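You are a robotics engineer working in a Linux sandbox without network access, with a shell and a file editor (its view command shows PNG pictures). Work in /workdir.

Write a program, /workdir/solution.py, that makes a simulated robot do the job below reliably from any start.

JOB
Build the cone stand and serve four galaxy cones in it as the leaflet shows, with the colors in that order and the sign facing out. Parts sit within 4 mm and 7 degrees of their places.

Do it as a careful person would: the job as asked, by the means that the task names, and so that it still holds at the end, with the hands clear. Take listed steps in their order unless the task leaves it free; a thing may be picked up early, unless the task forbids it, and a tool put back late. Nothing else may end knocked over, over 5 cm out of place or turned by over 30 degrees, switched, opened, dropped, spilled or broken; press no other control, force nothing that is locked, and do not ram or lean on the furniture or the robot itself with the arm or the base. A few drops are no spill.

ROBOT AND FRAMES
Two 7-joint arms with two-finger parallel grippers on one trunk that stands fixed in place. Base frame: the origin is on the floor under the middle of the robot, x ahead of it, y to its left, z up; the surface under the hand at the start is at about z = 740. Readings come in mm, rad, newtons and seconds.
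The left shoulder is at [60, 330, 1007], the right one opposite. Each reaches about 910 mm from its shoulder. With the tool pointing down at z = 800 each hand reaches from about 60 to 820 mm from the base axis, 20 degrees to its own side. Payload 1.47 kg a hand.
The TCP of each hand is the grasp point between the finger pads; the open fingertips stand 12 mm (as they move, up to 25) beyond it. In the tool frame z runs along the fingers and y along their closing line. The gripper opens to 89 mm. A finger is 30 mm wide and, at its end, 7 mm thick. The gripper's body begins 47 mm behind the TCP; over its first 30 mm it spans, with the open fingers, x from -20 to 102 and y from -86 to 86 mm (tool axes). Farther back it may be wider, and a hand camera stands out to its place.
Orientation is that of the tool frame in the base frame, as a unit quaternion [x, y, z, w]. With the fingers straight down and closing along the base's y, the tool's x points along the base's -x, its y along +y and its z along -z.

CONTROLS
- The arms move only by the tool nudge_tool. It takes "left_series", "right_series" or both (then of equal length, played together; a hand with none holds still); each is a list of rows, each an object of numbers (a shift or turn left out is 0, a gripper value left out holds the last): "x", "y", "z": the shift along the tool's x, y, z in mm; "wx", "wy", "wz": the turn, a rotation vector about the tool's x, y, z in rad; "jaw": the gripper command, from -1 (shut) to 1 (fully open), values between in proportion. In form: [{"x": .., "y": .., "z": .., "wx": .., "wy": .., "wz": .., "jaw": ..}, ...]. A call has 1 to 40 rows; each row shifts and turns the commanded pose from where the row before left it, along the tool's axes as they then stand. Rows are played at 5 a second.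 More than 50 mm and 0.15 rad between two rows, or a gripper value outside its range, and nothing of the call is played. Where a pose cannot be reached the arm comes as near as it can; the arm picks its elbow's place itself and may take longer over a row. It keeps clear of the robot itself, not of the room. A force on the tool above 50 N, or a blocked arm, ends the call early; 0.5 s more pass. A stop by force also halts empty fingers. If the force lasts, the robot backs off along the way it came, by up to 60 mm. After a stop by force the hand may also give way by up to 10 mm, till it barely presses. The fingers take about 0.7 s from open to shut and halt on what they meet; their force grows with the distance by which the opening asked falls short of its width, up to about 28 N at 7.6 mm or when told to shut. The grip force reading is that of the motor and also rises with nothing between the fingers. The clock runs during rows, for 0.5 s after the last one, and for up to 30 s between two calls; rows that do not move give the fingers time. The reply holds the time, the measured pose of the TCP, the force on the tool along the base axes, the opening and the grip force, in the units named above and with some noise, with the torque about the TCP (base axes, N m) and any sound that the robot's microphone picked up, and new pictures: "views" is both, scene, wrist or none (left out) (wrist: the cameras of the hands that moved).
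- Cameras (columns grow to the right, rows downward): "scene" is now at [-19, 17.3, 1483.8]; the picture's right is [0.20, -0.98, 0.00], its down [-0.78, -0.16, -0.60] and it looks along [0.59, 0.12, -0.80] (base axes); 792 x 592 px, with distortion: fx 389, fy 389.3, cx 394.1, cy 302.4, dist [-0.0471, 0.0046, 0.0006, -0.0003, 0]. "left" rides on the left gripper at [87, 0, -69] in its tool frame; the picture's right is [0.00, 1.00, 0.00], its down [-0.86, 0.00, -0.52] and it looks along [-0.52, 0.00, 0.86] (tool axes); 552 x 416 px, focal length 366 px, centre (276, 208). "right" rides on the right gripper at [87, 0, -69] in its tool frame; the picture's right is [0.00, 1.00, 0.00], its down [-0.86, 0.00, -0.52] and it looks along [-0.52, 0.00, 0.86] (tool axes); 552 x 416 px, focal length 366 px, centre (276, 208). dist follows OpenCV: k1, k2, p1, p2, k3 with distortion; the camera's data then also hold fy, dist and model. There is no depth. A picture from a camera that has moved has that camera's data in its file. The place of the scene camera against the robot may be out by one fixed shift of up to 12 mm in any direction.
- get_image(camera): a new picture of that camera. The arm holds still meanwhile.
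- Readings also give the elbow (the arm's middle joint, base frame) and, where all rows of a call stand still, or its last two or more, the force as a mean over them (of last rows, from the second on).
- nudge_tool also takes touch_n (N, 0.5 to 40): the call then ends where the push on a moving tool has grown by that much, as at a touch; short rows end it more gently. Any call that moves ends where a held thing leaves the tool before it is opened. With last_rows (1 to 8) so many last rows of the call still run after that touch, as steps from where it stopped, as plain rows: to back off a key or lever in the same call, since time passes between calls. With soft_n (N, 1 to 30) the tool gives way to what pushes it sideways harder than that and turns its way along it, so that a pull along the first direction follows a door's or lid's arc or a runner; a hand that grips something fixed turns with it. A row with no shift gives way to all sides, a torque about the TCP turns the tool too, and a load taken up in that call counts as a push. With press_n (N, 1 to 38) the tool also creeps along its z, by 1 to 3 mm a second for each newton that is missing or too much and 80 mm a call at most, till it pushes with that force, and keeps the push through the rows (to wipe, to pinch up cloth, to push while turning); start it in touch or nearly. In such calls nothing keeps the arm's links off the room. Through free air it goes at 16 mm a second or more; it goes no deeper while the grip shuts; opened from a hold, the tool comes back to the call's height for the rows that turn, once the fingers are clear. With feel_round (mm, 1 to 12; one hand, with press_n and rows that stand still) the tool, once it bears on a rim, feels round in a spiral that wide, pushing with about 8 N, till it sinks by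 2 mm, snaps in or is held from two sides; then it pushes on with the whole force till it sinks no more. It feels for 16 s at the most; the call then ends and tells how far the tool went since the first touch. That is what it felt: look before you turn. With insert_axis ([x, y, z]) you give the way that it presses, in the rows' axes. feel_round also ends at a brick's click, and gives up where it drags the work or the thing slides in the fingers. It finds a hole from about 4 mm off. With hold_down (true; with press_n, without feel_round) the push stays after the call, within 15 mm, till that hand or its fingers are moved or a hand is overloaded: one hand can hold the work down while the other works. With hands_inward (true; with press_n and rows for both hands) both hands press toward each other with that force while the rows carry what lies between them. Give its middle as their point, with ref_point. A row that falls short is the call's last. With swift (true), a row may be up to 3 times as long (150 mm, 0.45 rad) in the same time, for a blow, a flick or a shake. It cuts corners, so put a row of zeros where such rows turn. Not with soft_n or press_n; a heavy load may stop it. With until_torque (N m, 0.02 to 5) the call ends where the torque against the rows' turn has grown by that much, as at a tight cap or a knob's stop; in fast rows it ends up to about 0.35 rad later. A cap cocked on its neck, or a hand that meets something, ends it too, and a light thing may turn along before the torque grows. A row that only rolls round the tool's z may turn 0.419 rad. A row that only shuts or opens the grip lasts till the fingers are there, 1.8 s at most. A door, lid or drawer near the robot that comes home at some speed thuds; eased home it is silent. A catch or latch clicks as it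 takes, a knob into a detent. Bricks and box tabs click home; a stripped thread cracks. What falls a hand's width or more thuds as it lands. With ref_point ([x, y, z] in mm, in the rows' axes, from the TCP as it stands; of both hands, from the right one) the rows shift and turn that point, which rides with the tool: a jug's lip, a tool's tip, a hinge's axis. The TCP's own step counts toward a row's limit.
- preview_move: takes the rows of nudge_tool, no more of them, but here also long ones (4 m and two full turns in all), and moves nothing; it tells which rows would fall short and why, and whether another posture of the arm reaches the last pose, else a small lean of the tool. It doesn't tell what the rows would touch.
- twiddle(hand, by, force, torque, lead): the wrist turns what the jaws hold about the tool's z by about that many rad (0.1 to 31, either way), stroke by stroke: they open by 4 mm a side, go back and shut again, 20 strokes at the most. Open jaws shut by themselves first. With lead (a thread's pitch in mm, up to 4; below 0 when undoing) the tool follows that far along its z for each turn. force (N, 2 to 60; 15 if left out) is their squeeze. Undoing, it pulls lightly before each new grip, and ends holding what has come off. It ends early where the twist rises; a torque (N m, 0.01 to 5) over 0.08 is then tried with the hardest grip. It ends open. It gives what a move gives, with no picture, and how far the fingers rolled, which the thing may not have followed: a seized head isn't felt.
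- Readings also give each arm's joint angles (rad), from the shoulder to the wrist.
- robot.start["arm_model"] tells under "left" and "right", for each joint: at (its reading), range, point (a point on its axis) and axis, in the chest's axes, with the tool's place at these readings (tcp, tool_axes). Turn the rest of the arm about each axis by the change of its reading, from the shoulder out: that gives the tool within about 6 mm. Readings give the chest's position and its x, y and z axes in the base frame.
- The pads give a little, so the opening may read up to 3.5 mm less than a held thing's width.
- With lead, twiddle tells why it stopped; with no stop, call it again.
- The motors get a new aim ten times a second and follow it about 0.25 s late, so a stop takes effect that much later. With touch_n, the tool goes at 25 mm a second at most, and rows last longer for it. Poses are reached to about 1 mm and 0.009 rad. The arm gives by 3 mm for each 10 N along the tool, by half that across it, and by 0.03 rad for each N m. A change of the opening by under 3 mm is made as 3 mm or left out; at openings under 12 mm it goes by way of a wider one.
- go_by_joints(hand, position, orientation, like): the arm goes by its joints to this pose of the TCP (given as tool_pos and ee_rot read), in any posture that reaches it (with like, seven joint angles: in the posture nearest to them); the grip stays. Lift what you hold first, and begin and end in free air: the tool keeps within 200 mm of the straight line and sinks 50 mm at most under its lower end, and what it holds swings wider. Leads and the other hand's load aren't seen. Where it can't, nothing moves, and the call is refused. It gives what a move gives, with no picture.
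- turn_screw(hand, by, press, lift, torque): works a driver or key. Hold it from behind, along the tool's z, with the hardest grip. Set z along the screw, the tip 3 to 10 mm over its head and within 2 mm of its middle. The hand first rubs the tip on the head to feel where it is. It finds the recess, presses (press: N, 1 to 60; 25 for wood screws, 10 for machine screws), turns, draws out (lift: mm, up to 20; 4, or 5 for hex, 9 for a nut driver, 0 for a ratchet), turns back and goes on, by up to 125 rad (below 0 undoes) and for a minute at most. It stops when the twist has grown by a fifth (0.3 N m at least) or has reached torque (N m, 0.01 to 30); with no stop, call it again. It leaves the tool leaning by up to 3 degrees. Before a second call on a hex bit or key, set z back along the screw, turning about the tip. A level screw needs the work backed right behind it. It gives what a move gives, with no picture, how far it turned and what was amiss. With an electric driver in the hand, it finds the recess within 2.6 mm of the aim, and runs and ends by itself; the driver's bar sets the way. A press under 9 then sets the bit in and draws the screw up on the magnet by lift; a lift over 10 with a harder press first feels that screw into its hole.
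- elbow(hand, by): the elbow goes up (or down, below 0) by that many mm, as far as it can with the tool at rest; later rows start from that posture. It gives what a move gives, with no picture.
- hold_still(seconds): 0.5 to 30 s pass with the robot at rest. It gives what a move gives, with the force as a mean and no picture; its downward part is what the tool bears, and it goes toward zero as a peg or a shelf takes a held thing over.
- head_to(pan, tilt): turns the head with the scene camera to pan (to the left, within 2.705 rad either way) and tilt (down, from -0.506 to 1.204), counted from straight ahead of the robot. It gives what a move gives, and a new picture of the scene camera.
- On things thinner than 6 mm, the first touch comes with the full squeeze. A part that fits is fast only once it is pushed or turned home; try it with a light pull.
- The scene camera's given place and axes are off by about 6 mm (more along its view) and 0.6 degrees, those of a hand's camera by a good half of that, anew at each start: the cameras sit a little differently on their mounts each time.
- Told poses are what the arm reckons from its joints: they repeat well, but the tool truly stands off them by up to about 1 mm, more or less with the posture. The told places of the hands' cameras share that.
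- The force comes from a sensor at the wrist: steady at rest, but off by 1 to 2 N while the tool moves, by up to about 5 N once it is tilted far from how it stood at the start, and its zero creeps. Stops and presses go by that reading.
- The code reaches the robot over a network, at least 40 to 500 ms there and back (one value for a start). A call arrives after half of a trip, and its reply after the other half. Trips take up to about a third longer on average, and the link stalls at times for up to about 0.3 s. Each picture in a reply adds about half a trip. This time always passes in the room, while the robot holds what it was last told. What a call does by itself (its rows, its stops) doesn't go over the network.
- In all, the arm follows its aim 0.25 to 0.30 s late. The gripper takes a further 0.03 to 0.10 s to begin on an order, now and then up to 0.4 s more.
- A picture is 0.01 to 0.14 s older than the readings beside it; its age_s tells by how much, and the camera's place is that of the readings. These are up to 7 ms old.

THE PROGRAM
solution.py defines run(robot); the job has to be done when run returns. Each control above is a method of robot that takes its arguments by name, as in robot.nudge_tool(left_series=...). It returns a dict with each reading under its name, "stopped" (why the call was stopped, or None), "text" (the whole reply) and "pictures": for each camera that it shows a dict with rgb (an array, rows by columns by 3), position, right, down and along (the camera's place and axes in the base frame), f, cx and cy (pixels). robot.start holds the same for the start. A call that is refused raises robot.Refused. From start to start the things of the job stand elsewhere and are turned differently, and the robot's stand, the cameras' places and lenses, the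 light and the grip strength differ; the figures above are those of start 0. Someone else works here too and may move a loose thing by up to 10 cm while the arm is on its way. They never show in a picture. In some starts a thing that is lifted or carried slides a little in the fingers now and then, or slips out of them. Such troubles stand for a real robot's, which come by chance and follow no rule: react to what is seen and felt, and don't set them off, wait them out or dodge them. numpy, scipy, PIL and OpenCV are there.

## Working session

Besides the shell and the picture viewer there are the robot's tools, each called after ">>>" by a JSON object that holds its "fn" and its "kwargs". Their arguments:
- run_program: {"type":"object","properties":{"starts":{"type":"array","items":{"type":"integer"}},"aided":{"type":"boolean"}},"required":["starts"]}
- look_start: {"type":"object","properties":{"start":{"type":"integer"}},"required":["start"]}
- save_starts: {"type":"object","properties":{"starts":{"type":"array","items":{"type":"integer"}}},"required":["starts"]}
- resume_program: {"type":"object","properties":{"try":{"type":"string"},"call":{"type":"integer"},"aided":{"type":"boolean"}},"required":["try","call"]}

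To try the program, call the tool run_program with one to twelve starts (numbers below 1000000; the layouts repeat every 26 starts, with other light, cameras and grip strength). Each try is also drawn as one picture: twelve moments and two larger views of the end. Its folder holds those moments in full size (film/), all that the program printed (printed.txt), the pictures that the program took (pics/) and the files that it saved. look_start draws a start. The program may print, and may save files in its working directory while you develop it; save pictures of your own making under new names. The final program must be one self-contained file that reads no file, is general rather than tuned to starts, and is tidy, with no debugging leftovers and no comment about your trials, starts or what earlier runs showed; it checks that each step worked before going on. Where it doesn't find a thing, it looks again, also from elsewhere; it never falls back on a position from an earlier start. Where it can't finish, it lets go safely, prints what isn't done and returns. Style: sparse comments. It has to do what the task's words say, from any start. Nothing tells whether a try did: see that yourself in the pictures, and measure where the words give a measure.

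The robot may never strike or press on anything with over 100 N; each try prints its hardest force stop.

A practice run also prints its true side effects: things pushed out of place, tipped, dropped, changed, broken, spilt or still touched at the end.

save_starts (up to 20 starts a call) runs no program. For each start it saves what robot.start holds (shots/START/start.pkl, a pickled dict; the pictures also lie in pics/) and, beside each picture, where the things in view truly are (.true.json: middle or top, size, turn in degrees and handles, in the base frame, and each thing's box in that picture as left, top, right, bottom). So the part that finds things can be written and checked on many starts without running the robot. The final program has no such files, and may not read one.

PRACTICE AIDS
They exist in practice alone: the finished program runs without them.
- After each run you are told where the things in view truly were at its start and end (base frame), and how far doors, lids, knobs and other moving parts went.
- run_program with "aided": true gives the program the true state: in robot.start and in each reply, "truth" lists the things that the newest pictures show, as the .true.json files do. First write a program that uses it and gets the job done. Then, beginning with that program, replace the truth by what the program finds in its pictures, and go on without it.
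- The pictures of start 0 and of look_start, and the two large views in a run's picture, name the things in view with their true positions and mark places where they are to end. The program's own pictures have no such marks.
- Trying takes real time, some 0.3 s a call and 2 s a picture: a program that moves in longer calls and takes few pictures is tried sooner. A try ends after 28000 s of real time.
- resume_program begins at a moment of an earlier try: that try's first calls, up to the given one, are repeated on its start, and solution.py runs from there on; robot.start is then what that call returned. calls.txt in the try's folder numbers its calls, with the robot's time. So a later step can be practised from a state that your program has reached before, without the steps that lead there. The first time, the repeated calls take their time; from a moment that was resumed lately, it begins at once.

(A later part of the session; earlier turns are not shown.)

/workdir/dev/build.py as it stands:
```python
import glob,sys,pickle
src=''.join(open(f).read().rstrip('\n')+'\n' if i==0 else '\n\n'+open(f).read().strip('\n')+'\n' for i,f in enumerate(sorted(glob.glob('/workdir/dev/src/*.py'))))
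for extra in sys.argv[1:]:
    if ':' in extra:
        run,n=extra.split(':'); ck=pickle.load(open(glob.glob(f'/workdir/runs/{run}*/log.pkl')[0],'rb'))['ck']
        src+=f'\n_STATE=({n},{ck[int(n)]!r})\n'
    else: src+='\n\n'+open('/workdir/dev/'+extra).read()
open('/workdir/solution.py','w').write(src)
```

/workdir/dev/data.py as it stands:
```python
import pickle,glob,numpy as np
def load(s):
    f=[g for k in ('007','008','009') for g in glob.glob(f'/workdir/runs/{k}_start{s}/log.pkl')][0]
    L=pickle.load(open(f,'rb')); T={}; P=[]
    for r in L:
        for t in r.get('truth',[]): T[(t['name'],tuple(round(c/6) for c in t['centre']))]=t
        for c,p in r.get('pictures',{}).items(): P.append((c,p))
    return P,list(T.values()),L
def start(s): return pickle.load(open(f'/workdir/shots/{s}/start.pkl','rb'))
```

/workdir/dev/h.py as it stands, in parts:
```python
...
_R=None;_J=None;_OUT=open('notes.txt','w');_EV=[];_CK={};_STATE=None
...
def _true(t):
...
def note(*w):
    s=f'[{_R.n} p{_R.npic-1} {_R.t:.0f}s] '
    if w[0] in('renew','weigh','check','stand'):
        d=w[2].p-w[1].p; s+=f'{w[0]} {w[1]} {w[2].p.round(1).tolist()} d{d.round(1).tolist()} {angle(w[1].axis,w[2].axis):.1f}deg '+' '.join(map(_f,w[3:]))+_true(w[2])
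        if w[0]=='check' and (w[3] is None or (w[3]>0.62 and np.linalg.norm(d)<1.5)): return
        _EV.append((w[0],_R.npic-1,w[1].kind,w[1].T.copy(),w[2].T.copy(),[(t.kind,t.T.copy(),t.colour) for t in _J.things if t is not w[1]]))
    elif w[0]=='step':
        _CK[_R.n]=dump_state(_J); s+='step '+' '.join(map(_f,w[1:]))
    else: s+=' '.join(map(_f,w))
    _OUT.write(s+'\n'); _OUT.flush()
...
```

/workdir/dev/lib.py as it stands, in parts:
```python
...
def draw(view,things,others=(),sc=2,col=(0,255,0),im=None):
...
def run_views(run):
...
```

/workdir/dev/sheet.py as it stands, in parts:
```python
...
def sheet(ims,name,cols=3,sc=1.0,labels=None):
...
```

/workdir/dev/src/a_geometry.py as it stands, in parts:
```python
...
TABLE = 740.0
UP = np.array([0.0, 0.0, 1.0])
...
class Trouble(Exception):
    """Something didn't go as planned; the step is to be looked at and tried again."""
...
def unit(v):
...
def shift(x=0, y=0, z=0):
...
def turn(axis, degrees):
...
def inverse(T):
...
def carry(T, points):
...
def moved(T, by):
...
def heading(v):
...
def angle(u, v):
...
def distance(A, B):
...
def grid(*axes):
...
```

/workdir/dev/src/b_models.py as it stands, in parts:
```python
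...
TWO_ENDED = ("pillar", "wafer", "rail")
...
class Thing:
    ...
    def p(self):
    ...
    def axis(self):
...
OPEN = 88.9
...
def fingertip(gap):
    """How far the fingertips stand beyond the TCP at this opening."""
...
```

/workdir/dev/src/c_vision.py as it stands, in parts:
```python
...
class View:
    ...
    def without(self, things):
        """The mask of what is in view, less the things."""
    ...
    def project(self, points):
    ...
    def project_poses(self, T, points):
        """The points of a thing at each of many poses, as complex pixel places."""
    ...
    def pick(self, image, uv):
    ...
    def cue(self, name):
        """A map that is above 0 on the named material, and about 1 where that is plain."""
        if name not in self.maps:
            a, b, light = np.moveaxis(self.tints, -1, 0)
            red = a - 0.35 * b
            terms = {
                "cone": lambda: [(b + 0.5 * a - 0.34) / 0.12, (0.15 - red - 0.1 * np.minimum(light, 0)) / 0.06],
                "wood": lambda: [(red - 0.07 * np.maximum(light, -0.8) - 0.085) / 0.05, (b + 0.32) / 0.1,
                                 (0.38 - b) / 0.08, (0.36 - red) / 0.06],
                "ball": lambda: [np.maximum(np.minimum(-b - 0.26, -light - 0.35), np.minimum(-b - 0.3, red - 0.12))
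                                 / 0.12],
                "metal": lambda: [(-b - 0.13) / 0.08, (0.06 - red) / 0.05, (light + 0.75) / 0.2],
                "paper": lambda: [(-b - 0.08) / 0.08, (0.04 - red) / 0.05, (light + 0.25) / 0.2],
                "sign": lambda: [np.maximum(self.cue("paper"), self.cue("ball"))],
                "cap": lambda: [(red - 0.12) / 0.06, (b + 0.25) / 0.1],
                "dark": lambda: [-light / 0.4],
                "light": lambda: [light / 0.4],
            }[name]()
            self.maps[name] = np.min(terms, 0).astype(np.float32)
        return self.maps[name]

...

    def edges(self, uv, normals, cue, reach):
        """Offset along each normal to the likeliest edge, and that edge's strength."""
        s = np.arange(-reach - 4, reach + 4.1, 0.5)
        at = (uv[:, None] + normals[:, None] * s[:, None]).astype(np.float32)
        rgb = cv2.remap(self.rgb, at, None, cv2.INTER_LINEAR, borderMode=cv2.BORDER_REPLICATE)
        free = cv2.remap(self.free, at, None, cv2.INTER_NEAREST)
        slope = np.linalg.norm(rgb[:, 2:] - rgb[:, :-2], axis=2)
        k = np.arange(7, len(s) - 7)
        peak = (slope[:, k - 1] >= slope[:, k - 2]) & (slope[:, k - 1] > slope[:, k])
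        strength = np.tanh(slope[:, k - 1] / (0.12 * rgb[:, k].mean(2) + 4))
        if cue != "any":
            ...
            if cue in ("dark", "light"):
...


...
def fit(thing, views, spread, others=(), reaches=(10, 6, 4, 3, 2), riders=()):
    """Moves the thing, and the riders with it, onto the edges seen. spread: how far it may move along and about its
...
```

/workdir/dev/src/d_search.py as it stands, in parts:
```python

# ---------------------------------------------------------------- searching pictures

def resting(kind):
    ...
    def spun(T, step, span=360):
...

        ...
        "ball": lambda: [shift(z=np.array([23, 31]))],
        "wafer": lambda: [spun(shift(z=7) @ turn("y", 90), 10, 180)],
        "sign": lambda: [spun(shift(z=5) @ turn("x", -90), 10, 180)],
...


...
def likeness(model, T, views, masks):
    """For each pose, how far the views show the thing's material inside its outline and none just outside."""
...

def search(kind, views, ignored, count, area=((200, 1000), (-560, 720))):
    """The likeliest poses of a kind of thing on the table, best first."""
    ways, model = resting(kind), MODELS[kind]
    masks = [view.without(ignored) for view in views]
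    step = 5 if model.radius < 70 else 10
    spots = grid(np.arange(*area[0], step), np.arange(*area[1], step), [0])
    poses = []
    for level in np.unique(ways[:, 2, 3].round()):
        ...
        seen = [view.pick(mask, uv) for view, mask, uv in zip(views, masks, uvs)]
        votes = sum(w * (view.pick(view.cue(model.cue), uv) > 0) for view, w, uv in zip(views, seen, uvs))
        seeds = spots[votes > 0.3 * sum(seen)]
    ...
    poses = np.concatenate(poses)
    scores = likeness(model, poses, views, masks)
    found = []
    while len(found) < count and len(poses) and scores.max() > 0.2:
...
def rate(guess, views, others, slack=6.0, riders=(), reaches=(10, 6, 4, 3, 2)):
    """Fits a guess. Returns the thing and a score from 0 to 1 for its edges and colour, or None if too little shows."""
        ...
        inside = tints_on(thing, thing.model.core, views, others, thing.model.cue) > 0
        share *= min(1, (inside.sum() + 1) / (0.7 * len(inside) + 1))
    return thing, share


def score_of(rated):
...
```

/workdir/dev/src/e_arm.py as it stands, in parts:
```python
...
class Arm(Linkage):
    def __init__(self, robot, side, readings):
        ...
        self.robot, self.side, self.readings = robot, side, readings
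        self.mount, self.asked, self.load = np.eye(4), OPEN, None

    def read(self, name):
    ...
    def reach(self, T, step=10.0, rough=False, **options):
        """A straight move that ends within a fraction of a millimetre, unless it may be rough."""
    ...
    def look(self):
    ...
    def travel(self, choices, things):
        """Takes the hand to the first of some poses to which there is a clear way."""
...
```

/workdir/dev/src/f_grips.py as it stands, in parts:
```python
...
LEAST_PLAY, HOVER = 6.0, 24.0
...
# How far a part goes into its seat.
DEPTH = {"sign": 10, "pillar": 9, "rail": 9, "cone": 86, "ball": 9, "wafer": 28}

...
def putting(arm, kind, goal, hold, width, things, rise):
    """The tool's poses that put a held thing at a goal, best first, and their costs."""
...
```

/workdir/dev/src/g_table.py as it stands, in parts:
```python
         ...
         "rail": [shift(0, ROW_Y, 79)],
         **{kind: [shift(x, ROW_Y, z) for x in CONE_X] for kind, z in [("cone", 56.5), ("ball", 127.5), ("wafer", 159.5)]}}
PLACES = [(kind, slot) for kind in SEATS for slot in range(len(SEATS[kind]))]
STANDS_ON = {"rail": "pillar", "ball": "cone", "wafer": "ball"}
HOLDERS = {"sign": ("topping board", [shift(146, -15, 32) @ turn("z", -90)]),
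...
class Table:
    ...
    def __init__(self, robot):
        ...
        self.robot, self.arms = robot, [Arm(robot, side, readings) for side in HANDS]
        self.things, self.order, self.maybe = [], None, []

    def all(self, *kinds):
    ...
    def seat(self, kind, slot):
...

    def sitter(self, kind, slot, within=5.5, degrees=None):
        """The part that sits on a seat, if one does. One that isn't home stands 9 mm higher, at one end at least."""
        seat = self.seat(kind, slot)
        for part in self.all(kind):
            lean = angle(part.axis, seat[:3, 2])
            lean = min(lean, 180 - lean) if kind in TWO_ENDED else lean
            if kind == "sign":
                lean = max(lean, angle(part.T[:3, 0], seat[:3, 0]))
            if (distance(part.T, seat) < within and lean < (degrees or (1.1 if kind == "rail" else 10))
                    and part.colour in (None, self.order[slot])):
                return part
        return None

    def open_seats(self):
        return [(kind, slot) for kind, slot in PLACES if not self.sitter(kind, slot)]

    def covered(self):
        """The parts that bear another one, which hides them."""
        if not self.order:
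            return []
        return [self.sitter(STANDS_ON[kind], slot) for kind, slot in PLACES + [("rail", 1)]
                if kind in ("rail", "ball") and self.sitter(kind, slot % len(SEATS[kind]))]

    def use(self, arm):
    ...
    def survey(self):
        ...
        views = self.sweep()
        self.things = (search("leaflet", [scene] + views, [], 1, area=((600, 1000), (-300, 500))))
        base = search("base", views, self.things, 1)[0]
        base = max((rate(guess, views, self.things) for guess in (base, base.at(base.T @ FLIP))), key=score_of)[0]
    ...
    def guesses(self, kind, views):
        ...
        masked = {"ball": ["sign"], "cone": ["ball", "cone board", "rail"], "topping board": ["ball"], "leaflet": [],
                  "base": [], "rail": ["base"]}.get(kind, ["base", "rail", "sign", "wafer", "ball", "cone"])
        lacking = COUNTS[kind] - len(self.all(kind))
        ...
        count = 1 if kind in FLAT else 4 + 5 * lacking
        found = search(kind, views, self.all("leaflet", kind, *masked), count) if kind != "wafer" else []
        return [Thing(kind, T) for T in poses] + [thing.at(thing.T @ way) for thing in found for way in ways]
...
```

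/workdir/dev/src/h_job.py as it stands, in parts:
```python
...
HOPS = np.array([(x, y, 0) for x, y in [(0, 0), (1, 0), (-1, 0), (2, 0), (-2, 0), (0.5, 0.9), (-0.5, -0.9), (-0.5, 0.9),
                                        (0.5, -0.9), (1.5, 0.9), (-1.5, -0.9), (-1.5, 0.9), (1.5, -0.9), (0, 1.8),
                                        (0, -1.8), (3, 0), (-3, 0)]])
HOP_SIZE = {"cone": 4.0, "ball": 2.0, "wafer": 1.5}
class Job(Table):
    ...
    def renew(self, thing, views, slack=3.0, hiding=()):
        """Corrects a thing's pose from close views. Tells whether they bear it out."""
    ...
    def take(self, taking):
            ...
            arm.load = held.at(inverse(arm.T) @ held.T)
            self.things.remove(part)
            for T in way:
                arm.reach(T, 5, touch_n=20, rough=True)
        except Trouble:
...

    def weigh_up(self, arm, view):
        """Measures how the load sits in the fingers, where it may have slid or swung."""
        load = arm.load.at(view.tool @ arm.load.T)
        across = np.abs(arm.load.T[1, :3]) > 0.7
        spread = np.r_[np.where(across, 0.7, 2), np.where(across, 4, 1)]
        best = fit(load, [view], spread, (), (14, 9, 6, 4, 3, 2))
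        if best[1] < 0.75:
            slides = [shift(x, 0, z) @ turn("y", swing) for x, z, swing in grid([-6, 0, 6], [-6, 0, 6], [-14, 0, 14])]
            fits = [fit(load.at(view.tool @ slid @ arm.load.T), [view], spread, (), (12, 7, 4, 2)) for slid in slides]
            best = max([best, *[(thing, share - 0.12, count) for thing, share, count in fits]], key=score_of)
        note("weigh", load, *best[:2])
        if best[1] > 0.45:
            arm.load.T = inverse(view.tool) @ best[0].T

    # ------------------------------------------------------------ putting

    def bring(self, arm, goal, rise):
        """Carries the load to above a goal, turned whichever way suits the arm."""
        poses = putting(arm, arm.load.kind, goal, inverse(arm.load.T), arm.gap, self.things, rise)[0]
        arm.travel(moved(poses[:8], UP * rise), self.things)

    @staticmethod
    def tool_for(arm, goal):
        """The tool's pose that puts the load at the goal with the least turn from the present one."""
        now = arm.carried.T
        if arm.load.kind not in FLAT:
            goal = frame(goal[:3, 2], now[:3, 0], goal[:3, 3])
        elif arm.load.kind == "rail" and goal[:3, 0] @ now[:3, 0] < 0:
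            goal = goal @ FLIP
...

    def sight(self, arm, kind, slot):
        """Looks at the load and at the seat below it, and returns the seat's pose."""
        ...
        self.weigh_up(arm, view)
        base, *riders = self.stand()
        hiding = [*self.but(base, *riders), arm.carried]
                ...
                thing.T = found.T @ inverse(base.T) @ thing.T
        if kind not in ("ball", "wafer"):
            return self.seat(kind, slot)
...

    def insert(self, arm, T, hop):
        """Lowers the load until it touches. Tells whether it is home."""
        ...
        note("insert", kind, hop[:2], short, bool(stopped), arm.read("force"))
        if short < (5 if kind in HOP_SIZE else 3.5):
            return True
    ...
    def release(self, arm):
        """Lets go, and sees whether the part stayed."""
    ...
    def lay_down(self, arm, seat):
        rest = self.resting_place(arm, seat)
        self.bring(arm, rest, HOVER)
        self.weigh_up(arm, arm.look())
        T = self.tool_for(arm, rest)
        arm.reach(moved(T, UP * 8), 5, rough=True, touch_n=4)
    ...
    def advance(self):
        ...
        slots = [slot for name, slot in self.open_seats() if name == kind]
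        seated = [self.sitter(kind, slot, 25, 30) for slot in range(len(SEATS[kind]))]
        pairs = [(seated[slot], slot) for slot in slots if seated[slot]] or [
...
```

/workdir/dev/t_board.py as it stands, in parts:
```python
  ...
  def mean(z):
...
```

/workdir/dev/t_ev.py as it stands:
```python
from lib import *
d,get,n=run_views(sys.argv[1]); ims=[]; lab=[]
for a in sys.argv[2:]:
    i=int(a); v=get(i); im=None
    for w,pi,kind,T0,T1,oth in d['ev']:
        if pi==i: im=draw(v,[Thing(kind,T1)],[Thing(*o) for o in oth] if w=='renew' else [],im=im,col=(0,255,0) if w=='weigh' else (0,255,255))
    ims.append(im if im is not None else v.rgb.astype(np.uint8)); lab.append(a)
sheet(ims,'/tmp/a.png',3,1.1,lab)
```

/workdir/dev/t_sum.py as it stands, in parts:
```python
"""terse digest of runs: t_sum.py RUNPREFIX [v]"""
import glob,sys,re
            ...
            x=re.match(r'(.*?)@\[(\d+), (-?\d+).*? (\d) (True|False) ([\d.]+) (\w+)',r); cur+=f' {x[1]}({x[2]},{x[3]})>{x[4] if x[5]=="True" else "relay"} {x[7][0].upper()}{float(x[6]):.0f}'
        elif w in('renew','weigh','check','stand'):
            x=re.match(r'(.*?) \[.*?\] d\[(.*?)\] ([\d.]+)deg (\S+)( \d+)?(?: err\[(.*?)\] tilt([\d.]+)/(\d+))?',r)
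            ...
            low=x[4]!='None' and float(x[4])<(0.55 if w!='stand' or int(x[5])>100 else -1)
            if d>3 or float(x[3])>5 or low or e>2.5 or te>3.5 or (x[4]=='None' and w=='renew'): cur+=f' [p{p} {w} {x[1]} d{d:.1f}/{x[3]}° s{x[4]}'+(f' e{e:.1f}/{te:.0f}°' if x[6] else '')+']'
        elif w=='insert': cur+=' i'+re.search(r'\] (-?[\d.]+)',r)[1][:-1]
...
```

```bash
cd /workdir/dev; cat > ed.py <<'EOF'
def sub(f,a,b):
    f='/workdir/dev/src/'+[x for x in __import__('os').listdir('/workdir/dev/src') if x.startswith(f+'_')][0]
    s=open(f).read(); assert s.count(a)==1,(f,a,s.count(a)); open(f,'w').write(s.replace(a,b))
def span(f,a,z,b):
    """replace from a up to (not including) z"""
    f='/workdir/dev/src/'+[x for x in __import__('os').listdir('/workdir/dev/src') if x.startswith(f+'_')][0]
    s=open(f).read(); assert s.count(a)==1,(f,a,s.count(a)); i=s.index(a); j=s.index(z,i+1) if z else len(s); open(f,'w').write(s[:i]+b+s[j:])
EOF
python3 - <<'EOF'
from ed import *
sub('c','''                "dark": lambda''','''                "stripes": lambda: [cv2.dilate(cv2.morphologyEx(light, cv2.MORPH_BLACKHAT, np.ones((7, 7))),
                                               np.ones((9, 9))) / 0.12 - 1],
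                "dark": lambda''')
sub('c','''    def edges(self, uv''','''    def agrees(self, other, thing):
        """Whether a thing in this picture shows at the very same pixels in another."""
        mask = cv2.erode(self.free - self.without([thing]), np.ones((9, 9))) > 0
        lights = [np.log(view.rgb.sum(2) + 30) for view in (self, other)]
        a, b = [cv2.GaussianBlur(light, (0, 0), 1) - cv2.GaussianBlur(light, (0, 0), 2.7) for light in lights]
        scores = [unit(a[mask]) @ unit(np.roll(b, rows, 0)[mask]) for rows in range(-18, 19, 3)]
        return scores[6] >= max(*scores, 0.3)

    def edges(self, uv''')
sub('d','''def search(kind''','''def striping(T, views, masks):
    """For each pose of a wafer, how plainly its stripe shows, from 0 to 1, and in how many views it would."""
    along = np.arange(-30.75, 30.7, 1.5)
    wave, plain, shown = np.exp(2j * np.pi * along / 12.5) * np.hanning(len(along)), 0, 0
    for view, mask in zip(views, masks):
        at = view.project_poses(T, np.outer(along, UP))
        light, free = [cv2.remap(np.ascontiguousarray(image), at.real.astype(np.float32), at.imag.astype(np.float32),
                                 cv2.INTER_LINEAR) for image in (view.tints[..., 2], mask)]
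        seen = (free.min(1) > 0.5) & (np.abs(at[:, -1] - at[:, 0]) > 30)
        plain, shown = plain + seen * np.minimum(np.abs(light @ wave) / 1.6, 1), shown + seen
    return plain / (shown + 0.1), shown


def search(kind''')
sub('d','''    scores = likeness(model, poses, views, masks)
''','''    if kind == "wafer":
        scores = np.concatenate([striping(part, views, masks)[0]
                                 for part in np.split(poses, range(9000, len(poses), 9000))]) if len(poses) else []
    else:
        scores = likeness(model, poses, views, masks)
''')
sub('d','''view.cue(model.cue), uv) > 0)''','''view.cue("stripes" if kind == "wafer" else model.cue), uv) > 0)
                   ''')
sub('d','''(inside.sum() + 1) / (0.7 * len(inside) + 1))
''','''(inside.sum() + 1) / (0.7 * len(inside) + 1))
    if thing.kind == "wafer" and abs(thing.axis[2]) < 0.7:
        share *= striping(thing.T[None], views, [view.free for view in views])[0][0]
''')
sub('d','''"wafer": lambda: [spun(shift(z=7) @ turn("y", 90), 10, 180)],''','''"wafer": lambda: [spun(shift(z=z) @ turn("y", 90), 10, 180) for z in (7, 23)],''')
sub('g','''self.all("leaflet", kind, *masked), count) if kind != "wafer" else []''','''self.all("leaflet", kind, *masked), count)''')
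sub('g','''"base": [], "rail": ["base"]}''','''"base": [], "rail": ["base"], "wafer": ["sign", "cone"]}''')
sub('g','("wafer", 159.5)','("wafer", 162.5)')
sub('f','"wafer": 28}','"wafer": 26}')
span('g','    def sitter(','    def open_seats','''    def sitter(self, kind, slot, leeway=None):
        """The part that sits on a seat, if one does."""
        seat, (within, degrees) = self.seat(kind, slot), leeway or LEEWAY.get(kind, (5.5, 10))
        for part in self.all(kind):
            lean = angle(part.axis, seat[:3, 2])
            lean = min(lean, 180 - lean) if kind in TWO_ENDED else lean
            if kind == "sign":
                lean = max(lean, angle(part.T[:3, 0], seat[:3, 0]))
            if distance(part.T, seat) < within and lean < degrees and part.colour in (None, self.order[slot]):
                return part
        return None

''')
sub('g','''STANDS_ON = {''','''# A seat holds its part closely, and a part that isn't home stands at least 9 mm too high, at one end or all over.
LEEWAY = {"rail": (4, 1.1), "wafer": (9, 12)}
STANDS_ON = {''')
sub('h','self.sitter(kind, slot, 25, 30)','self.sitter(kind, slot, (30, 30))')
sub('e','self.mount, self.asked, self.load = np.eye(4), OPEN, None','self.mount, self.asked, self.load, self.load_view = np.eye(4), OPEN, None, None')
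sub('h','''            self.things.remove(part)
''','''            self.things.remove(part)
            arm.load_view = arm.look()
''')
span('h','    def weigh_up(','    # -------','''    def weigh_up(self, arm, view):
        """Follows the load where it has slid or swung in the fingers since the last look."""
        before, hold = arm.load_view, arm.load.T
        if before.agrees(view, arm.load.at(before.tool @ hold)):
            note("still", arm.load.at(view.tool @ hold))
            return
        across = np.abs(hold[1, :3]) > 0.7
        spread = np.r_[np.where(across, 0.7, 2), np.where(across, 4, 1)]

        def apparent(seen_in, guess):
            found, share, count = fit(arm.load.at(seen_in.tool @ guess), [seen_in], spread, (), (12, 7, 4, 3, 2))
            return inverse(seen_in.tool) @ found.T, share * min(count / 60, 1)

        (old, usual), pads = apparent(before, hold), shift(z=fingertip(arm.gap) - 10)
        best = apparent(view, old)
        for swings in ([-12, 0, 12], np.arange(-96, 97, 12)):
            if best[1] < usual - 0.08:
                fits = [apparent(view, pads @ shift(x, 0, z) @ turn("y", swing) @ inverse(pads) @ old)
                        for x, z, swing in grid([-6, 0, 6], [-6, 0, 6], swings)]
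                best = max([best, *[(T, share - 0.08) for T, share in fits]], key=score_of)
        note("weigh", arm.load.at(view.tool @ hold), arm.load.at(view.tool @ best[0] @ inverse(old) @ hold), best[1])
        if best[1] < 0.5 * usual:
            raise Trouble(f"it can't be seen how the {arm.load} sits in the hand")
        arm.load.T, arm.load_view = best[0] @ inverse(old) @ hold, view

''')
span('h','    def bring(','    @staticmethod','''    def bring(self, arm, goal, rise):
        """Carries the load to above a goal, turned whichever way suits the arm, and returns the view from there."""
        for _ in range(4):
            poses = putting(arm, arm.load.kind, goal, inverse(arm.load.T), arm.gap, self.things, rise)[0]
            arm.travel(moved(poses[:8], UP * rise), self.things)
            view, planned = arm.look(), arm.load.T
            self.weigh_up(arm, view)
            if distance(arm.load.T, planned) < 8 and angle(arm.load.axis, planned[:3, 2]) < 8:
                return view
        raise Trouble(f"the {arm.load} keeps sliding in the hand")

''')
span('h','    def sight(','        base, *riders','''    def sight(self, arm, view, kind, slot):
        """The pose of the seat below the load, as a view shows it."""
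''')
span('h','        if kind not in ("ball", "wafer"):','    def insert(','''        seat = self.seat(kind, slot)
        if kind != "wafer":
            return seat
        ball = self.sitter("ball", slot)
        if not ball or not self.renew(ball, [view], 1.0, [arm.carried]):
            raise Trouble("the ball is no longer on its seat")
        return moved(seat, (ball.p + 22 * ball.axis - seat[:3, 3]) * [1, 1, 0])

    def put(self, arm, kind, slot):
        depth = DEPTH[kind]
        for hops in (HOPS[:3], HOPS[:9], HOPS[9:]):
            view = self.bring(arm, self.seat(kind, slot), depth + HOVER)
            T = self.tool_for(arm, self.sight(arm, view, kind, slot))
            arm.reach(moved(T, UP * (depth + 7)), 6)
            for hop in carry(turn("z", heading(T[:3, 1]) + 90), hops * HOP_SIZE.get(kind, 1)):
                if self.insert(arm, T, hop):
                    return self.release(arm)
            arm.reach(moved(T, UP * (depth + HOVER)), 5, rough=True)
        raise Trouble(f"the {arm.load} doesn't go in")

''')
sub('h','if short < (5 if kind in HOP_SIZE else 3.5):','if short < {"cone": 5, "ball": 5, "wafer": 12}.get(kind, 3.5):')
sub('h','''        self.bring(arm, rest, HOVER)
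        self.weigh_up(arm, arm.look())
''','''        self.bring(arm, rest, HOVER)
''')
s=open('h.py').read()
s=s.replace("    elif w[0]=='step':","    elif w[0]=='still':\n        s+=f'still {w[1]} {w[1].p.round(1).tolist()} d[0,0,0] 0.0deg 1.0'+_true(w[1]); _EV.append(('weigh',_R.npic-1,w[1].kind,w[1].T.copy(),w[1].T.copy(),[]))\n    elif w[0]=='step':")
open('h.py','w').write(s)
s=open('t_sum.py').read().replace("w in('renew','weigh','check','stand')","w in('renew','weigh','check','stand','still')").replace("if d>3 or","if w=='weigh' or d>3 and x[1]!='leaflet' or").replace("e>2.5 or","e>3 or")
open('t_sum.py','w').write(s)
EOF
grep -n "votes = sum" -A2 src/d_search.py
export OMP_NUM_THREADS=1 OPENBLAS_NUM_THREADS=1; cat > t_waf.py <<'EOF'
from lib import *
d,get,n=run_views('023_start7')
W=[Thing(*w) for w in d['world']]
for V in ([get(i) for i in (159,160)],[get(i) for i in range(163,178)]):
    t0=time.time(); F=search('wafer',V,[w for w in W if w.kind in('leaflet','sign','cone','wafer')],9); print(time.time()-t0)
    for f in F:
        t,s=rate(f,V,W); print(f.p,striping(f.T[None],V,[v.free for v in V]),t.p.round(),s)
EOF
python3 t_waf.py
```

```text
73:        votes = sum(w * (view.pick(view.cue("stripes" if kind == "wafer" else model.cue), uv) > 0)
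74-                    for view, w, uv in zip(views, seen, uvs))
75-        seeds = spots[votes > 0.3 * sum(seen)]
6.16784143447876
[200. -25. 747.] (array([0.90909091]), array([1])) [201. -23. 747.] 0.29545454545454547
[200. -20. 747.] (array([0.90909091]), array([1])) [200. -20. 747.] 0.0
[200. -10. 747.] (array([0.90909091]), array([1])) [199. -10. 747.] 0.28409090909090906
[200.  -5. 747.] (array([0.90909091]), array([1])) [199.  -6. 747.] 0.2612330198537095
[200.  -5. 747.] (array([0.90909091]), array([1])) [202.  -5. 745.] 0.21390374331550802
[200.   0. 747.] (array([0.90909091]), array([1])) [199.   1. 747.] 0.2459893048128342
[200.   5. 747.] (array([0.90909091]), array([1])) [200.   3. 746.] 0.18595041322314051
[200.  15. 747.] (array([0.90909091]), array([1])) [200.  17. 748.] 0.0
[200. 145. 747.] (array([0.90909091]), array([1])) [201. 146. 747.] 0.23715415019762845
19.113111972808838
[700. 125. 747.] (array([0.98360656]), array([6])) [703. 128. 746.] 0.59092130002686
[705. 115. 747.] (array([0.98039216]), array([5])) [705. 117. 746.] 0.5546218487394958
[705.  90. 747.] (array([0.97560976]), array([4])) [709.  90. 746.] 0.6591075944204259
[705. 105. 747.] (array([0.97560976]), array([4])) [707. 100. 746.] 0.8278833576979304
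[ 790. -250.  747.] (array([0.97560976]), array([4])) [ 783. -250.  747.] 0.14202237123346967
[ 790. -250.  747.] (array([0.97560976]), array([4])) [ 783. -250.  750.] 0.1956272458892353
[ 790. -210.  747.] (array([0.97560976]), array([4])) [ 787. -209.  745.] 0.1647212327247166
[ 790. -175.  747.] (array([0.97560976]), array([4])) [ 788. -174.  746.] 0.14272513087590366
[ 790. -175.  747.] (array([0.97560976]), array([4])) [ 787. -173.  747.] 0.2535766235327212
```

```bash
cd /workdir/dev; python3 - <<'EOF'
from ed import *
span('d','def striping(','def search(','''def striping(T, views, masks):
    """For each pose of a wafer, how plainly its winding stripe shows, from 0 to 1."""
    along = np.arange(-33, 33.1, 1.5)
    wave, plain, shown = np.exp(2j * np.pi * along / 12.4), 0, 0
    for view, mask in zip(views, masks):
        at = view.project_poses(T, np.outer(along, UP))
        light, free = [cv2.remap(np.ascontiguousarray(image), at.real.astype(np.float32), at.imag.astype(np.float32),
                                 cv2.INTER_LINEAR) for image in (view.tints[..., 2], mask)]
        swing = np.abs((light - light.mean(1)[:, None]) @ wave) * np.sqrt(2) / len(along)
        seen = (free.min(1) > 0.5) & (np.abs(at[:, -1] - at[:, 0]) > 30)
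        plain, shown = plain + seen * swing ** 2 / (light.var(1) + 0.004), shown + seen
    return plain / (shown + 0.1)


def table_top(views):
    """Places on the table, 5 mm apart: those within the outline of all that has its colour."""
    xs, ys = np.arange(150, 1050, 5), np.arange(-560, 800, 5)
    spots, votes = grid(xs, ys, [0]), 0
    for view in views:
        uv = view.project(spots + TABLE * UP)
        alike = (np.abs(view.pick(view.tints, uv)) < [0.07, 0.12, 0.6]).all(1)
        votes = votes + view.pick(view.free, uv) * (2 * alike - 1)
    top = cv2.morphologyEx(np.uint8(votes > 0).reshape(len(xs), -1), cv2.MORPH_OPEN, np.ones((7, 7)))
    border = max(cv2.findContours(top, cv2.RETR_EXTERNAL, cv2.CHAIN_APPROX_SIMPLE)[0], key=cv2.contourArea)
    return spots[cv2.fillConvexPoly(0 * top, cv2.convexHull(border), 1).ravel() > 0]


''')
sub('d','def search(kind, views, ignored, count, area=((200, 1000), (-560, 720))):\n    """The likeliest poses of a kind of thing on the table, best first."""','def search(kind, views, ignored, count, spots):\n    """The likeliest poses of a kind of thing at some places on the table, best first."""')
sub('d','''    step = 5 if model.radius < 70 else 10
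    spots = grid(np.arange(*area[0], step), np.arange(*area[1], step), [0])
''','''    spots = spots[(spots % (5 if model.radius < 70 else 10) == 0).all(1)]
''')
sub('d','striping(part, views, masks)[0]\n','striping(part, views, masks)\n')
sub('d','share *= striping(thing.T[None], views, [view.free for view in views])[0][0]','share *= min(1, 3 * striping(thing.T[None], views, [view.free for view in views])[0])')
sub('g','''        self.things = (search("leaflet", [scene] + views, [], 1, area=((600, 1000), (-300, 500))))
        base = search("base", views, self.things, 1)[0]''','''        self.top = table_top(views)
        self.things = search("leaflet", [scene] + views, [], 1, self.top[self.top[:, 0] > 600])
        base = search("base", views, self.things, 1, self.top)[0]''')
sub('g','self.all("leaflet", kind, *masked), count)','self.all("leaflet", kind, *masked), count, self.top)')
sub('g','self.things, self.order, self.maybe = [], None, []','self.things, self.maybe, self.top, self.order = [], [], None, None')
EOF
export OMP_NUM_THREADS=1 OPENBLAS_NUM_THREADS=1; cat > t_waf.py <<'EOF'
from lib import *
ims=[]
for run in ('020_start2','020_start10','020_start12','020_start13','023_start1','023_start7'):
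    d,get,n=run_views(run); top=table_top([get(i) for i in range(1,14)]); print(run,top.min(0),top.max(0),len(top)*25/np.prod(np.ptp(top[:,:2],axis=0)))
W=[Thing(*w) for w in d['world']]
for V in ([get(i) for i in (159,160)],[get(i) for i in range(163,178)]):
    t0=time.time(); F=search('wafer',V,[w for w in W if w.kind in('leaflet','sign','cone','wafer')],6,top); print(time.time()-t0)
    for f in F:
        t,s=rate(f,V,W); print(f.p,striping(f.T[None],V,[v.free for v in V]),t.p.round(),s)
EOF
python3 t_waf.py
```

```text
020_start2 [ 195. -560.    0.] [990. 625.   0.] 0.8565135472228856
020_start10 [ 200. -560.    0.] [995. 575.   0.] 0.8632975923309228
020_start12 [ 200. -560.    0.] [995. 575.   0.] 0.814894854958025
020_start13 [ 200. -560.    0.] [995. 575.   0.] 0.8431274762419305
023_start1 [ 200. -560.    0.] [995. 680.   0.] 1.0030685737472105
023_start7 [ 200. -560.    0.] [995. 575.   0.] 0.8116532291580085
3.477283000946045
[705. 100. 747.] [0.35588955] [706. 100. 747.] 0.9230769230769231
[695. 100. 763.] [0.26368963] [693. 100. 762.] 0.5228312071377689
[705. 120. 747.] [0.2562109] [704. 120. 746.] 0.6359931571686915
[700.  85. 763.] [0.19676947] [697.  85. 762.] 0.37467874017159836
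[695. 120. 763.] [0.15770365] [694. 120. 762.] 0.31308908525954704
[690. 115. 763.] [0.14544082] [692. 112. 761.] 0.4214879388371593
11.799987316131592
[705. 100. 747.] [0.72000765] [707. 100. 746.] 0.8454258675078864
[705. 120. 747.] [0.44139573] [705. 117. 746.] 0.6285714285714286
[715.  75. 747.] [0.35904014] [712.  74. 745.] 0.3555240474739517
[705. 110. 763.] [0.32630753] [706. 104. 757.] 0.5345911949685535
[710.  90. 763.] [0.28531604] [708.  89. 760.] 0.49097472924187724
[710.  70. 763.] [0.22795165] [712.  67. 762.] 0.26461388629278393
```

```bash
cd /workdir/dev; python3 - <<'EOF'
from ed import *
sub('d','    return spots[cv2.fillConvexPoly(0 * top, cv2.convexHull(border), 1).ravel() > 0]','    return spots[cv2.erode(cv2.fillConvexPoly(0 * top, cv2.convexHull(border), 1), np.ones((9, 9))).ravel() > 0]')
EOF
python3 build.py h.py
```

```text
(no output)
```

>>> {"fn": "run_program", "kwargs": {"starts": [1,0], "aided": true}}

```text
start 1: the program ran to its end; ended at 244 s after 113 calls; force stops 0; side effects: none; picture: runs/024_start1/film.png
truly, at the start (base frame, mm): cone stand base middle [545.0, 71.0, 749.0], turned 2.0 degrees; galaxy sign middle [797.0, -115.0, 772.0], turned -90.0 degrees; stand pillar middle [616.0, 189.0, 782.0], turned -87.0 degrees; stand pillar middle [350.0, -128.0, 782.0], turned -39.0 degrees; holed rail middle [623.0, 481.0, 764.0], turned -2.0 degrees; waffle cone middle [580.0, 335.0, 754.0], turned 179.0 degrees; blue ice cream ball middle [711.0, -70.0, 771.0], turned 153.0 degrees; wafer roll middle [616.0, -148.0, 783.0], turned -90.0 degrees; waffle cone middle [682.0, 232.0, 754.0], turned -4.0 degrees; pink ice cream ball middle [542.0, 245.0, 762.0], turned 168.0 degrees; wafer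 roll middle [652.0, -148.0, 783.0], turned -90.0 degrees; waffle cone middle [718.0, 342.0, 754.0], turned -157.0 degrees; black ice cream ball middle [682.0, -208.0, 762.0], turned -70.0 degrees; wafer roll middle [688.0, -148.0, 783.0], turned -90.0 degrees; waffle cone middle [885.0, 520.0, 754.0], turned 165.0 degrees; purple ice cream ball middle [596.0, -60.0, 771.0], turned 120.0 degrees
truly, at the end (base frame, mm): cone stand base middle [545.0, 71.0, 749.0], turned 2.0 degrees; galaxy sign middle [546.0, 30.0, 774.0], turned 2.0 degrees; stand pillar middle [616.0, 189.0, 782.0], turned -87.0 degrees; stand pillar middle [350.0, -128.0, 782.0], turned -39.0 degrees; holed rail middle [623.0, 481.0, 764.0], turned -2.0 degrees; waffle cone middle [580.0, 335.0, 754.0], turned 179.0 degrees; blue ice cream ball middle [711.0, -70.0, 771.0], turned 153.0 degrees; wafer roll middle [616.0, -148.0, 783.0], turned -90.0 degrees; waffle cone middle [682.0, 232.0, 754.0], turned -4.0 degrees; pink ice cream ball middle [542.0, 245.0, 762.0], turned 168.0 degrees; wafer roll middle [652.0, -148.0, 783.0], turned -90.0 degrees; waffle cone middle [718.0, 342.0, 754.0], turned -157.0 degrees; black ice cream ball middle [682.0, -208.0, 762.0], turned -70.0 degrees; wafer roll middle [688.0, -148.0, 783.0], turned -90.0 degrees; waffle cone middle [885.0, 520.0, 754.0], turned 165.0 degrees; purple ice cream ball middle [596.0, -60.0, 771.0], turned 120.0 degrees
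there is no clear way for the right hand
The job is not finished: there is no place to put the sign down.
Not in place: sign 1, pillar 1, pillar 2, rail 1, cone 1, cone 2, cone 3, cone 4, ball 1, ball 2, ball 3, ball 4, wafer 1, wafer 2, wafer 3, wafer 4

start 0: the program ran to its end; ended at 323 s after 165 calls; force stops 0; side effects: none; picture: runs/024_start0/film.png
truly, at the start (base frame, mm): cone stand base middle [510.0, 30.0, 749.0], turned 19.0 degrees; galaxy sign middle [797.0, -215.0, 772.0], turned -90.0 degrees; stand pillar middle [591.0, -194.0, 791.0], turned 63.0 degrees; stand pillar middle [399.0, -235.0, 782.0], turned 17.0 degrees; holed rail middle [624.0, 402.0, 764.0], turned -3.0 degrees; waffle cone middle [474.0, 281.0, 754.0], turned -79.0 degrees; blue ice cream ball middle [505.0, -295.0, 766.0], turned -135.0 degrees; wafer roll middle [616.0, -248.0, 783.0], turned -90.0 degrees; waffle cone middle [408.0, 513.0, 754.0], turned 51.0 degrees; pink ice cream ball middle [469.0, -156.0, 765.0], turned 16.0 degrees; wafer roll middle [652.0, -248.0, 783.0], turned -90.0 degrees; waffle cone middle [871.0, 409.0, 754.0], turned -155.0 degrees; black ice cream ball middle [736.0, -160.0, 771.0], turned 50.0 degrees; wafer roll middle [688.0, -248.0, 783.0], turned -90.0 degrees; waffle cone middle [560.0, 187.0, 754.0], turned 95.0 degrees; purple ice cream ball middle [912.0, -196.0, 762.0], turned 155.0 degrees
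truly, at the end (base frame, mm): cone stand base middle [510.0, 30.0, 749.0], turned 19.0 degrees; galaxy sign middle [797.0, -215.0, 772.0], turned -90.0 degrees; stand pillar middle [591.0, -194.0, 791.0], turned 63.0 degrees; stand pillar middle [399.0, -235.0, 782.0], turned 17.0 degrees; holed rail middle [624.0, 402.0, 764.0], turned -3.0 degrees; waffle cone middle [474.0, 281.0, 754.0], turned -79.0 degrees; blue ice cream ball middle [505.0, -295.0, 766.0], turned -135.0 degrees; wafer roll middle [616.0, -248.0, 783.0], turned -90.0 degrees; waffle cone middle [408.0, 513.0, 754.0], turned 51.0 degrees; pink ice cream ball middle [469.0, -156.0, 765.0], turned 16.0 degrees; wafer roll middle [652.0, -248.0, 783.0], turned -90.0 degrees; waffle cone middle [871.0, 409.0, 754.0], turned -155.0 degrees; black ice cream ball middle [736.0, -160.0, 771.0], turned 50.0 degrees; wafer roll middle [688.0, -248.0, 783.0], turned -90.0 degrees; waffle cone middle [560.0, 187.0, 754.0], turned 95.0 degrees; purple ice cream ball middle [912.0, -196.0, 762.0], turned 155.0 degrees
The job is not finished: a cone could not be found.
Not in place: sign 1, pillar 1, pillar 2, rail 1, cone 1, cone 2, cone 3, cone 4, ball 1, ball 2, ball 3, ball 4, wafer 1, wafer 2, wafer 3, wafer 4
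```

```bash
cd /workdir/dev; python3 t_sum.py 024
```

```text
== 024_start0

cpu 140 292s
== 024_start1
 blpiblpu
76: sign(799,-117)>0 R6 g-0.1 [p25 weigh sign d0.9/0.7° s0.93 e1.3/0°] [p26 weigh sign d24.4/94.3° s0.87] [p26 trouble there is no clear way for the right hand]
105: [p26 rest inf] [p26 rest inf]
cpu 114 228s
```

```bash
cd /workdir/dev; export OMP_NUM_THREADS=1 OPENBLAS_NUM_THREADS=1; cut -c1-150 ../runs/024_start0/notes.txt | head -20; tail -8 ../runs/024_start1/notes.txt | cut -c1-150;  python3 t_ev.py 024_start1 24 25 26; cp /tmp/a.png /tmp/b.png; python3 t_ev.py 024_start0 3 4 5 6 22 23
```

```text
[73 p21 126s] check leaflet [770.3, 121.8, 740.0] d[-3.7, 1.5, -0.0] 0.0deg 0.75
[73 p21 126s] check base [508.8, 30.7, 749.4] d[-1.4, -0.8, -0.0] 0.0deg 0.89 err[-1.2, 0.7, 0.4] tilt0.0/0
[73 p21 126s] seek rail@[624, 403, 764] 0.93
[73 p21 126s] seek cone board@[627, 452, 740] 0.90
[73 p21 126s] seek topping board@[651, -200, 740] 0.90
[73 p21 126s] seek sign@[797, -214, 772] 0.98
[73 p21 126s] seek wafer@[652, -248, 783] 0.98
[73 p21 126s] seek wafer@[688, -247, 783] 0.98
[73 p21 126s] seek wafer@[724, -247, 783] 0.97
[73 p21 126s] seek wafer@[616, -248, 783] 0.92
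[73 p21 126s] seek ball@[910, -196, 763] 0.95
[73 p21 126s] seek ball@[505, -294, 766]^[-0.01, -0.25, 0.97] 0.94
[73 p21 126s] seek ball@[735, -160, 771] 0.93
[73 p21 126s] seek ball@[469, -156, 765]^[-0.23, -0.0, 0.97] 0.84
[73 p21 126s] seek cone@[475, 283, 753]^[0.94, 0.29, 0.2] 0.80
[73 p21 126s] seek cone@[560, 188, 753]^[0.98, 0.08, 0.21] 0.80
[73 p21 126s] seek cone@[409, 515, 754]^[-0.91, -0.35, 0.22] 0.79
[73 p21 126s] seek cone@[593, 505, 803] 0.02
[73 p21 126s] seek cone@[519, 509, 803] 0.02
[73 p21 126s] seek cone@[740, 497, 802] 0.01
[96 p23 209s] gripped sign@[798, -116, 773] 5.90 6.00
[102 p25 216s] weigh sign [778.8, -120.2, 839.0] d[0.0, 0.6, -0.7] 0.7deg 0.93 err[0.8, -0.2, 1.0] tilt6.0/6
[105 p26 222s] weigh sign [563.7, 30.2, 828.1] d[15.7, 0.3, 18.7] 94.3deg 0.87 err?
[105 p26 222s] trouble there is no clear way for the right hand
[105 p26 222s] step 
[105 p26 222s] rest inf
[106 p26 228s] rest inf
cpu 114
```

View /tmp/b.png

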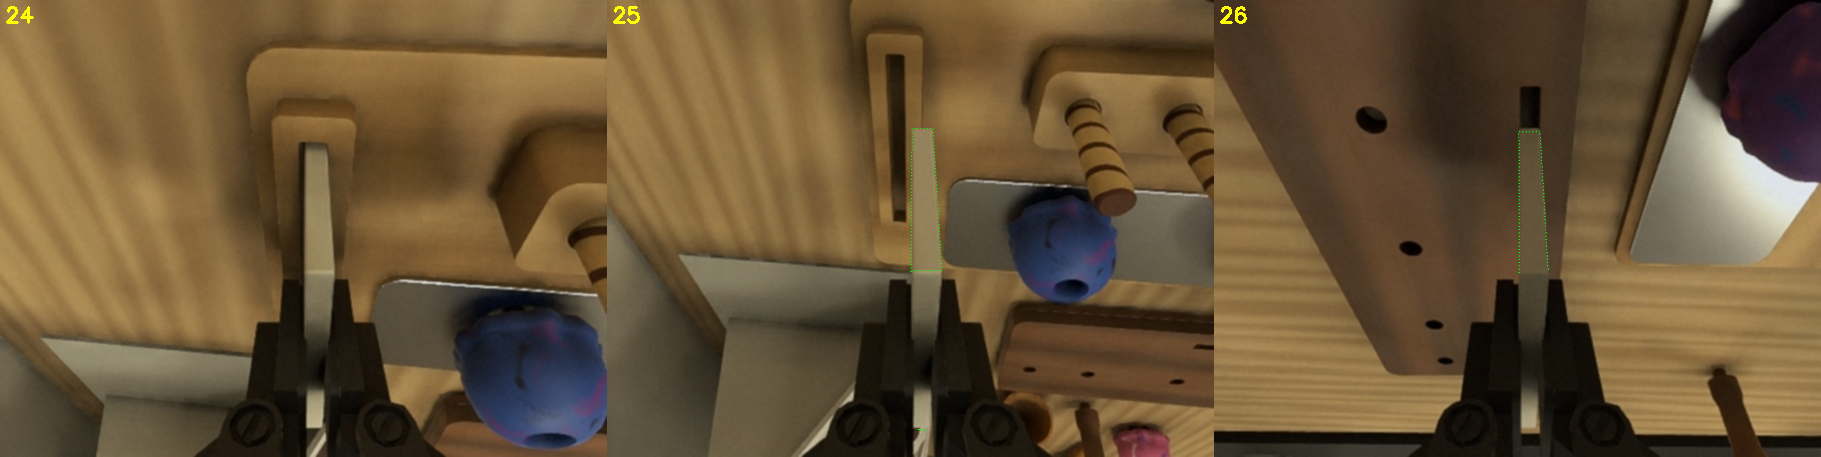

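```bash
cd /workdir/dev; export OMP_NUM_THREADS=1 OPENBLAS_NUM_THREADS=1; grep "seek cone" ../runs/024_start0/notes.txt | awk '$NF>0.1' | cut -c1-150 | head -20; cat > t_x.py <<'EOF'
from lib import *
d,get,n=run_views('024_start0'); ims=[];lab=[]
V=[get(i) for i in range(1,22)]; top=table_top(V[:13]); print(top.max(0), top[np.abs(top[:,1]-410)<3].max(0))
W=[Thing(*w) for w in d['world']]
for f in search('cone',V,[w for w in W if w.kind in('leaflet','ball','cone board','rail')],14,top): print(f.p,f.axis.round(2),round(likeness(f.model,f.T[None],V,[v.free for v in V])[0],2),rate(f,V,[w for w in W if w.kind!='cone'])[1])
for i,v in enumerate(V):
    uv=v.project(np.array([871,409,754.]))
    if 0<uv[0]<552 and 0<uv[1]<416: ims.append(draw(v,[w for w in W if w.kind in('leaflet','cone board','rail')],sc=1)); lab.append(i+1)
sheet(ims[:6],'/tmp/a.png',3,1.0,lab)
EOF
python3 t_x.py
```

```text
[73 p21 126s] seek cone board@[627, 452, 740] 0.90
[73 p21 126s] seek cone@[475, 283, 753]^[0.94, 0.29, 0.2] 0.80
[73 p21 126s] seek cone@[560, 188, 753]^[0.98, 0.08, 0.21] 0.80
[73 p21 126s] seek cone@[409, 515, 754]^[-0.91, -0.35, 0.22] 0.79
[975. 555.   0.] [605. 410.   0.]
[410. 515. 754.] [-0.95 -0.25  0.2 ] 0.81 0.754424778761062
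[470. 280. 754.] [0.95 0.25 0.2 ] 0.82 0.7873918417799752
[555. 185. 754.] [0.98 0.   0.2 ] 0.76 0.7934959349593496
[405. 515. 754.] [-0.69 -0.69  0.2 ] 0.74 0.7694013303769401
[385. 495. 754.] [0.69 0.69 0.2 ] 0.64 0.3561643835616438
[375. 515. 754.] [0.98 0.   0.2 ] 0.62 0.23260437375745527
[595. 185. 754.] [-0.98  0.    0.2 ] 0.6 0.24201787994891444
[500. 280. 754.] [-0.98  0.    0.2 ] 0.59 0.4204355108877722
[505. 300. 754.] [-0.85 -0.49  0.2 ] 0.59 0.23962040332147094
[590. 200. 754.] [-0.85 -0.49  0.2 ] 0.59 0.1835075493612079
[365. 490. 754.] [0.85 0.49 0.2 ] 0.58 0.21379310344827587
[390. 505. 754.] [0.95 0.25 0.2 ] 0.58 0.22593320235756384
[490. 280. 754.] [0.69 0.69 0.2 ] 0.56 0.3695121951219512
[365. 525. 754.] [ 0.25 -0.95  0.2 ] 0.56 0.2553191489361702
```

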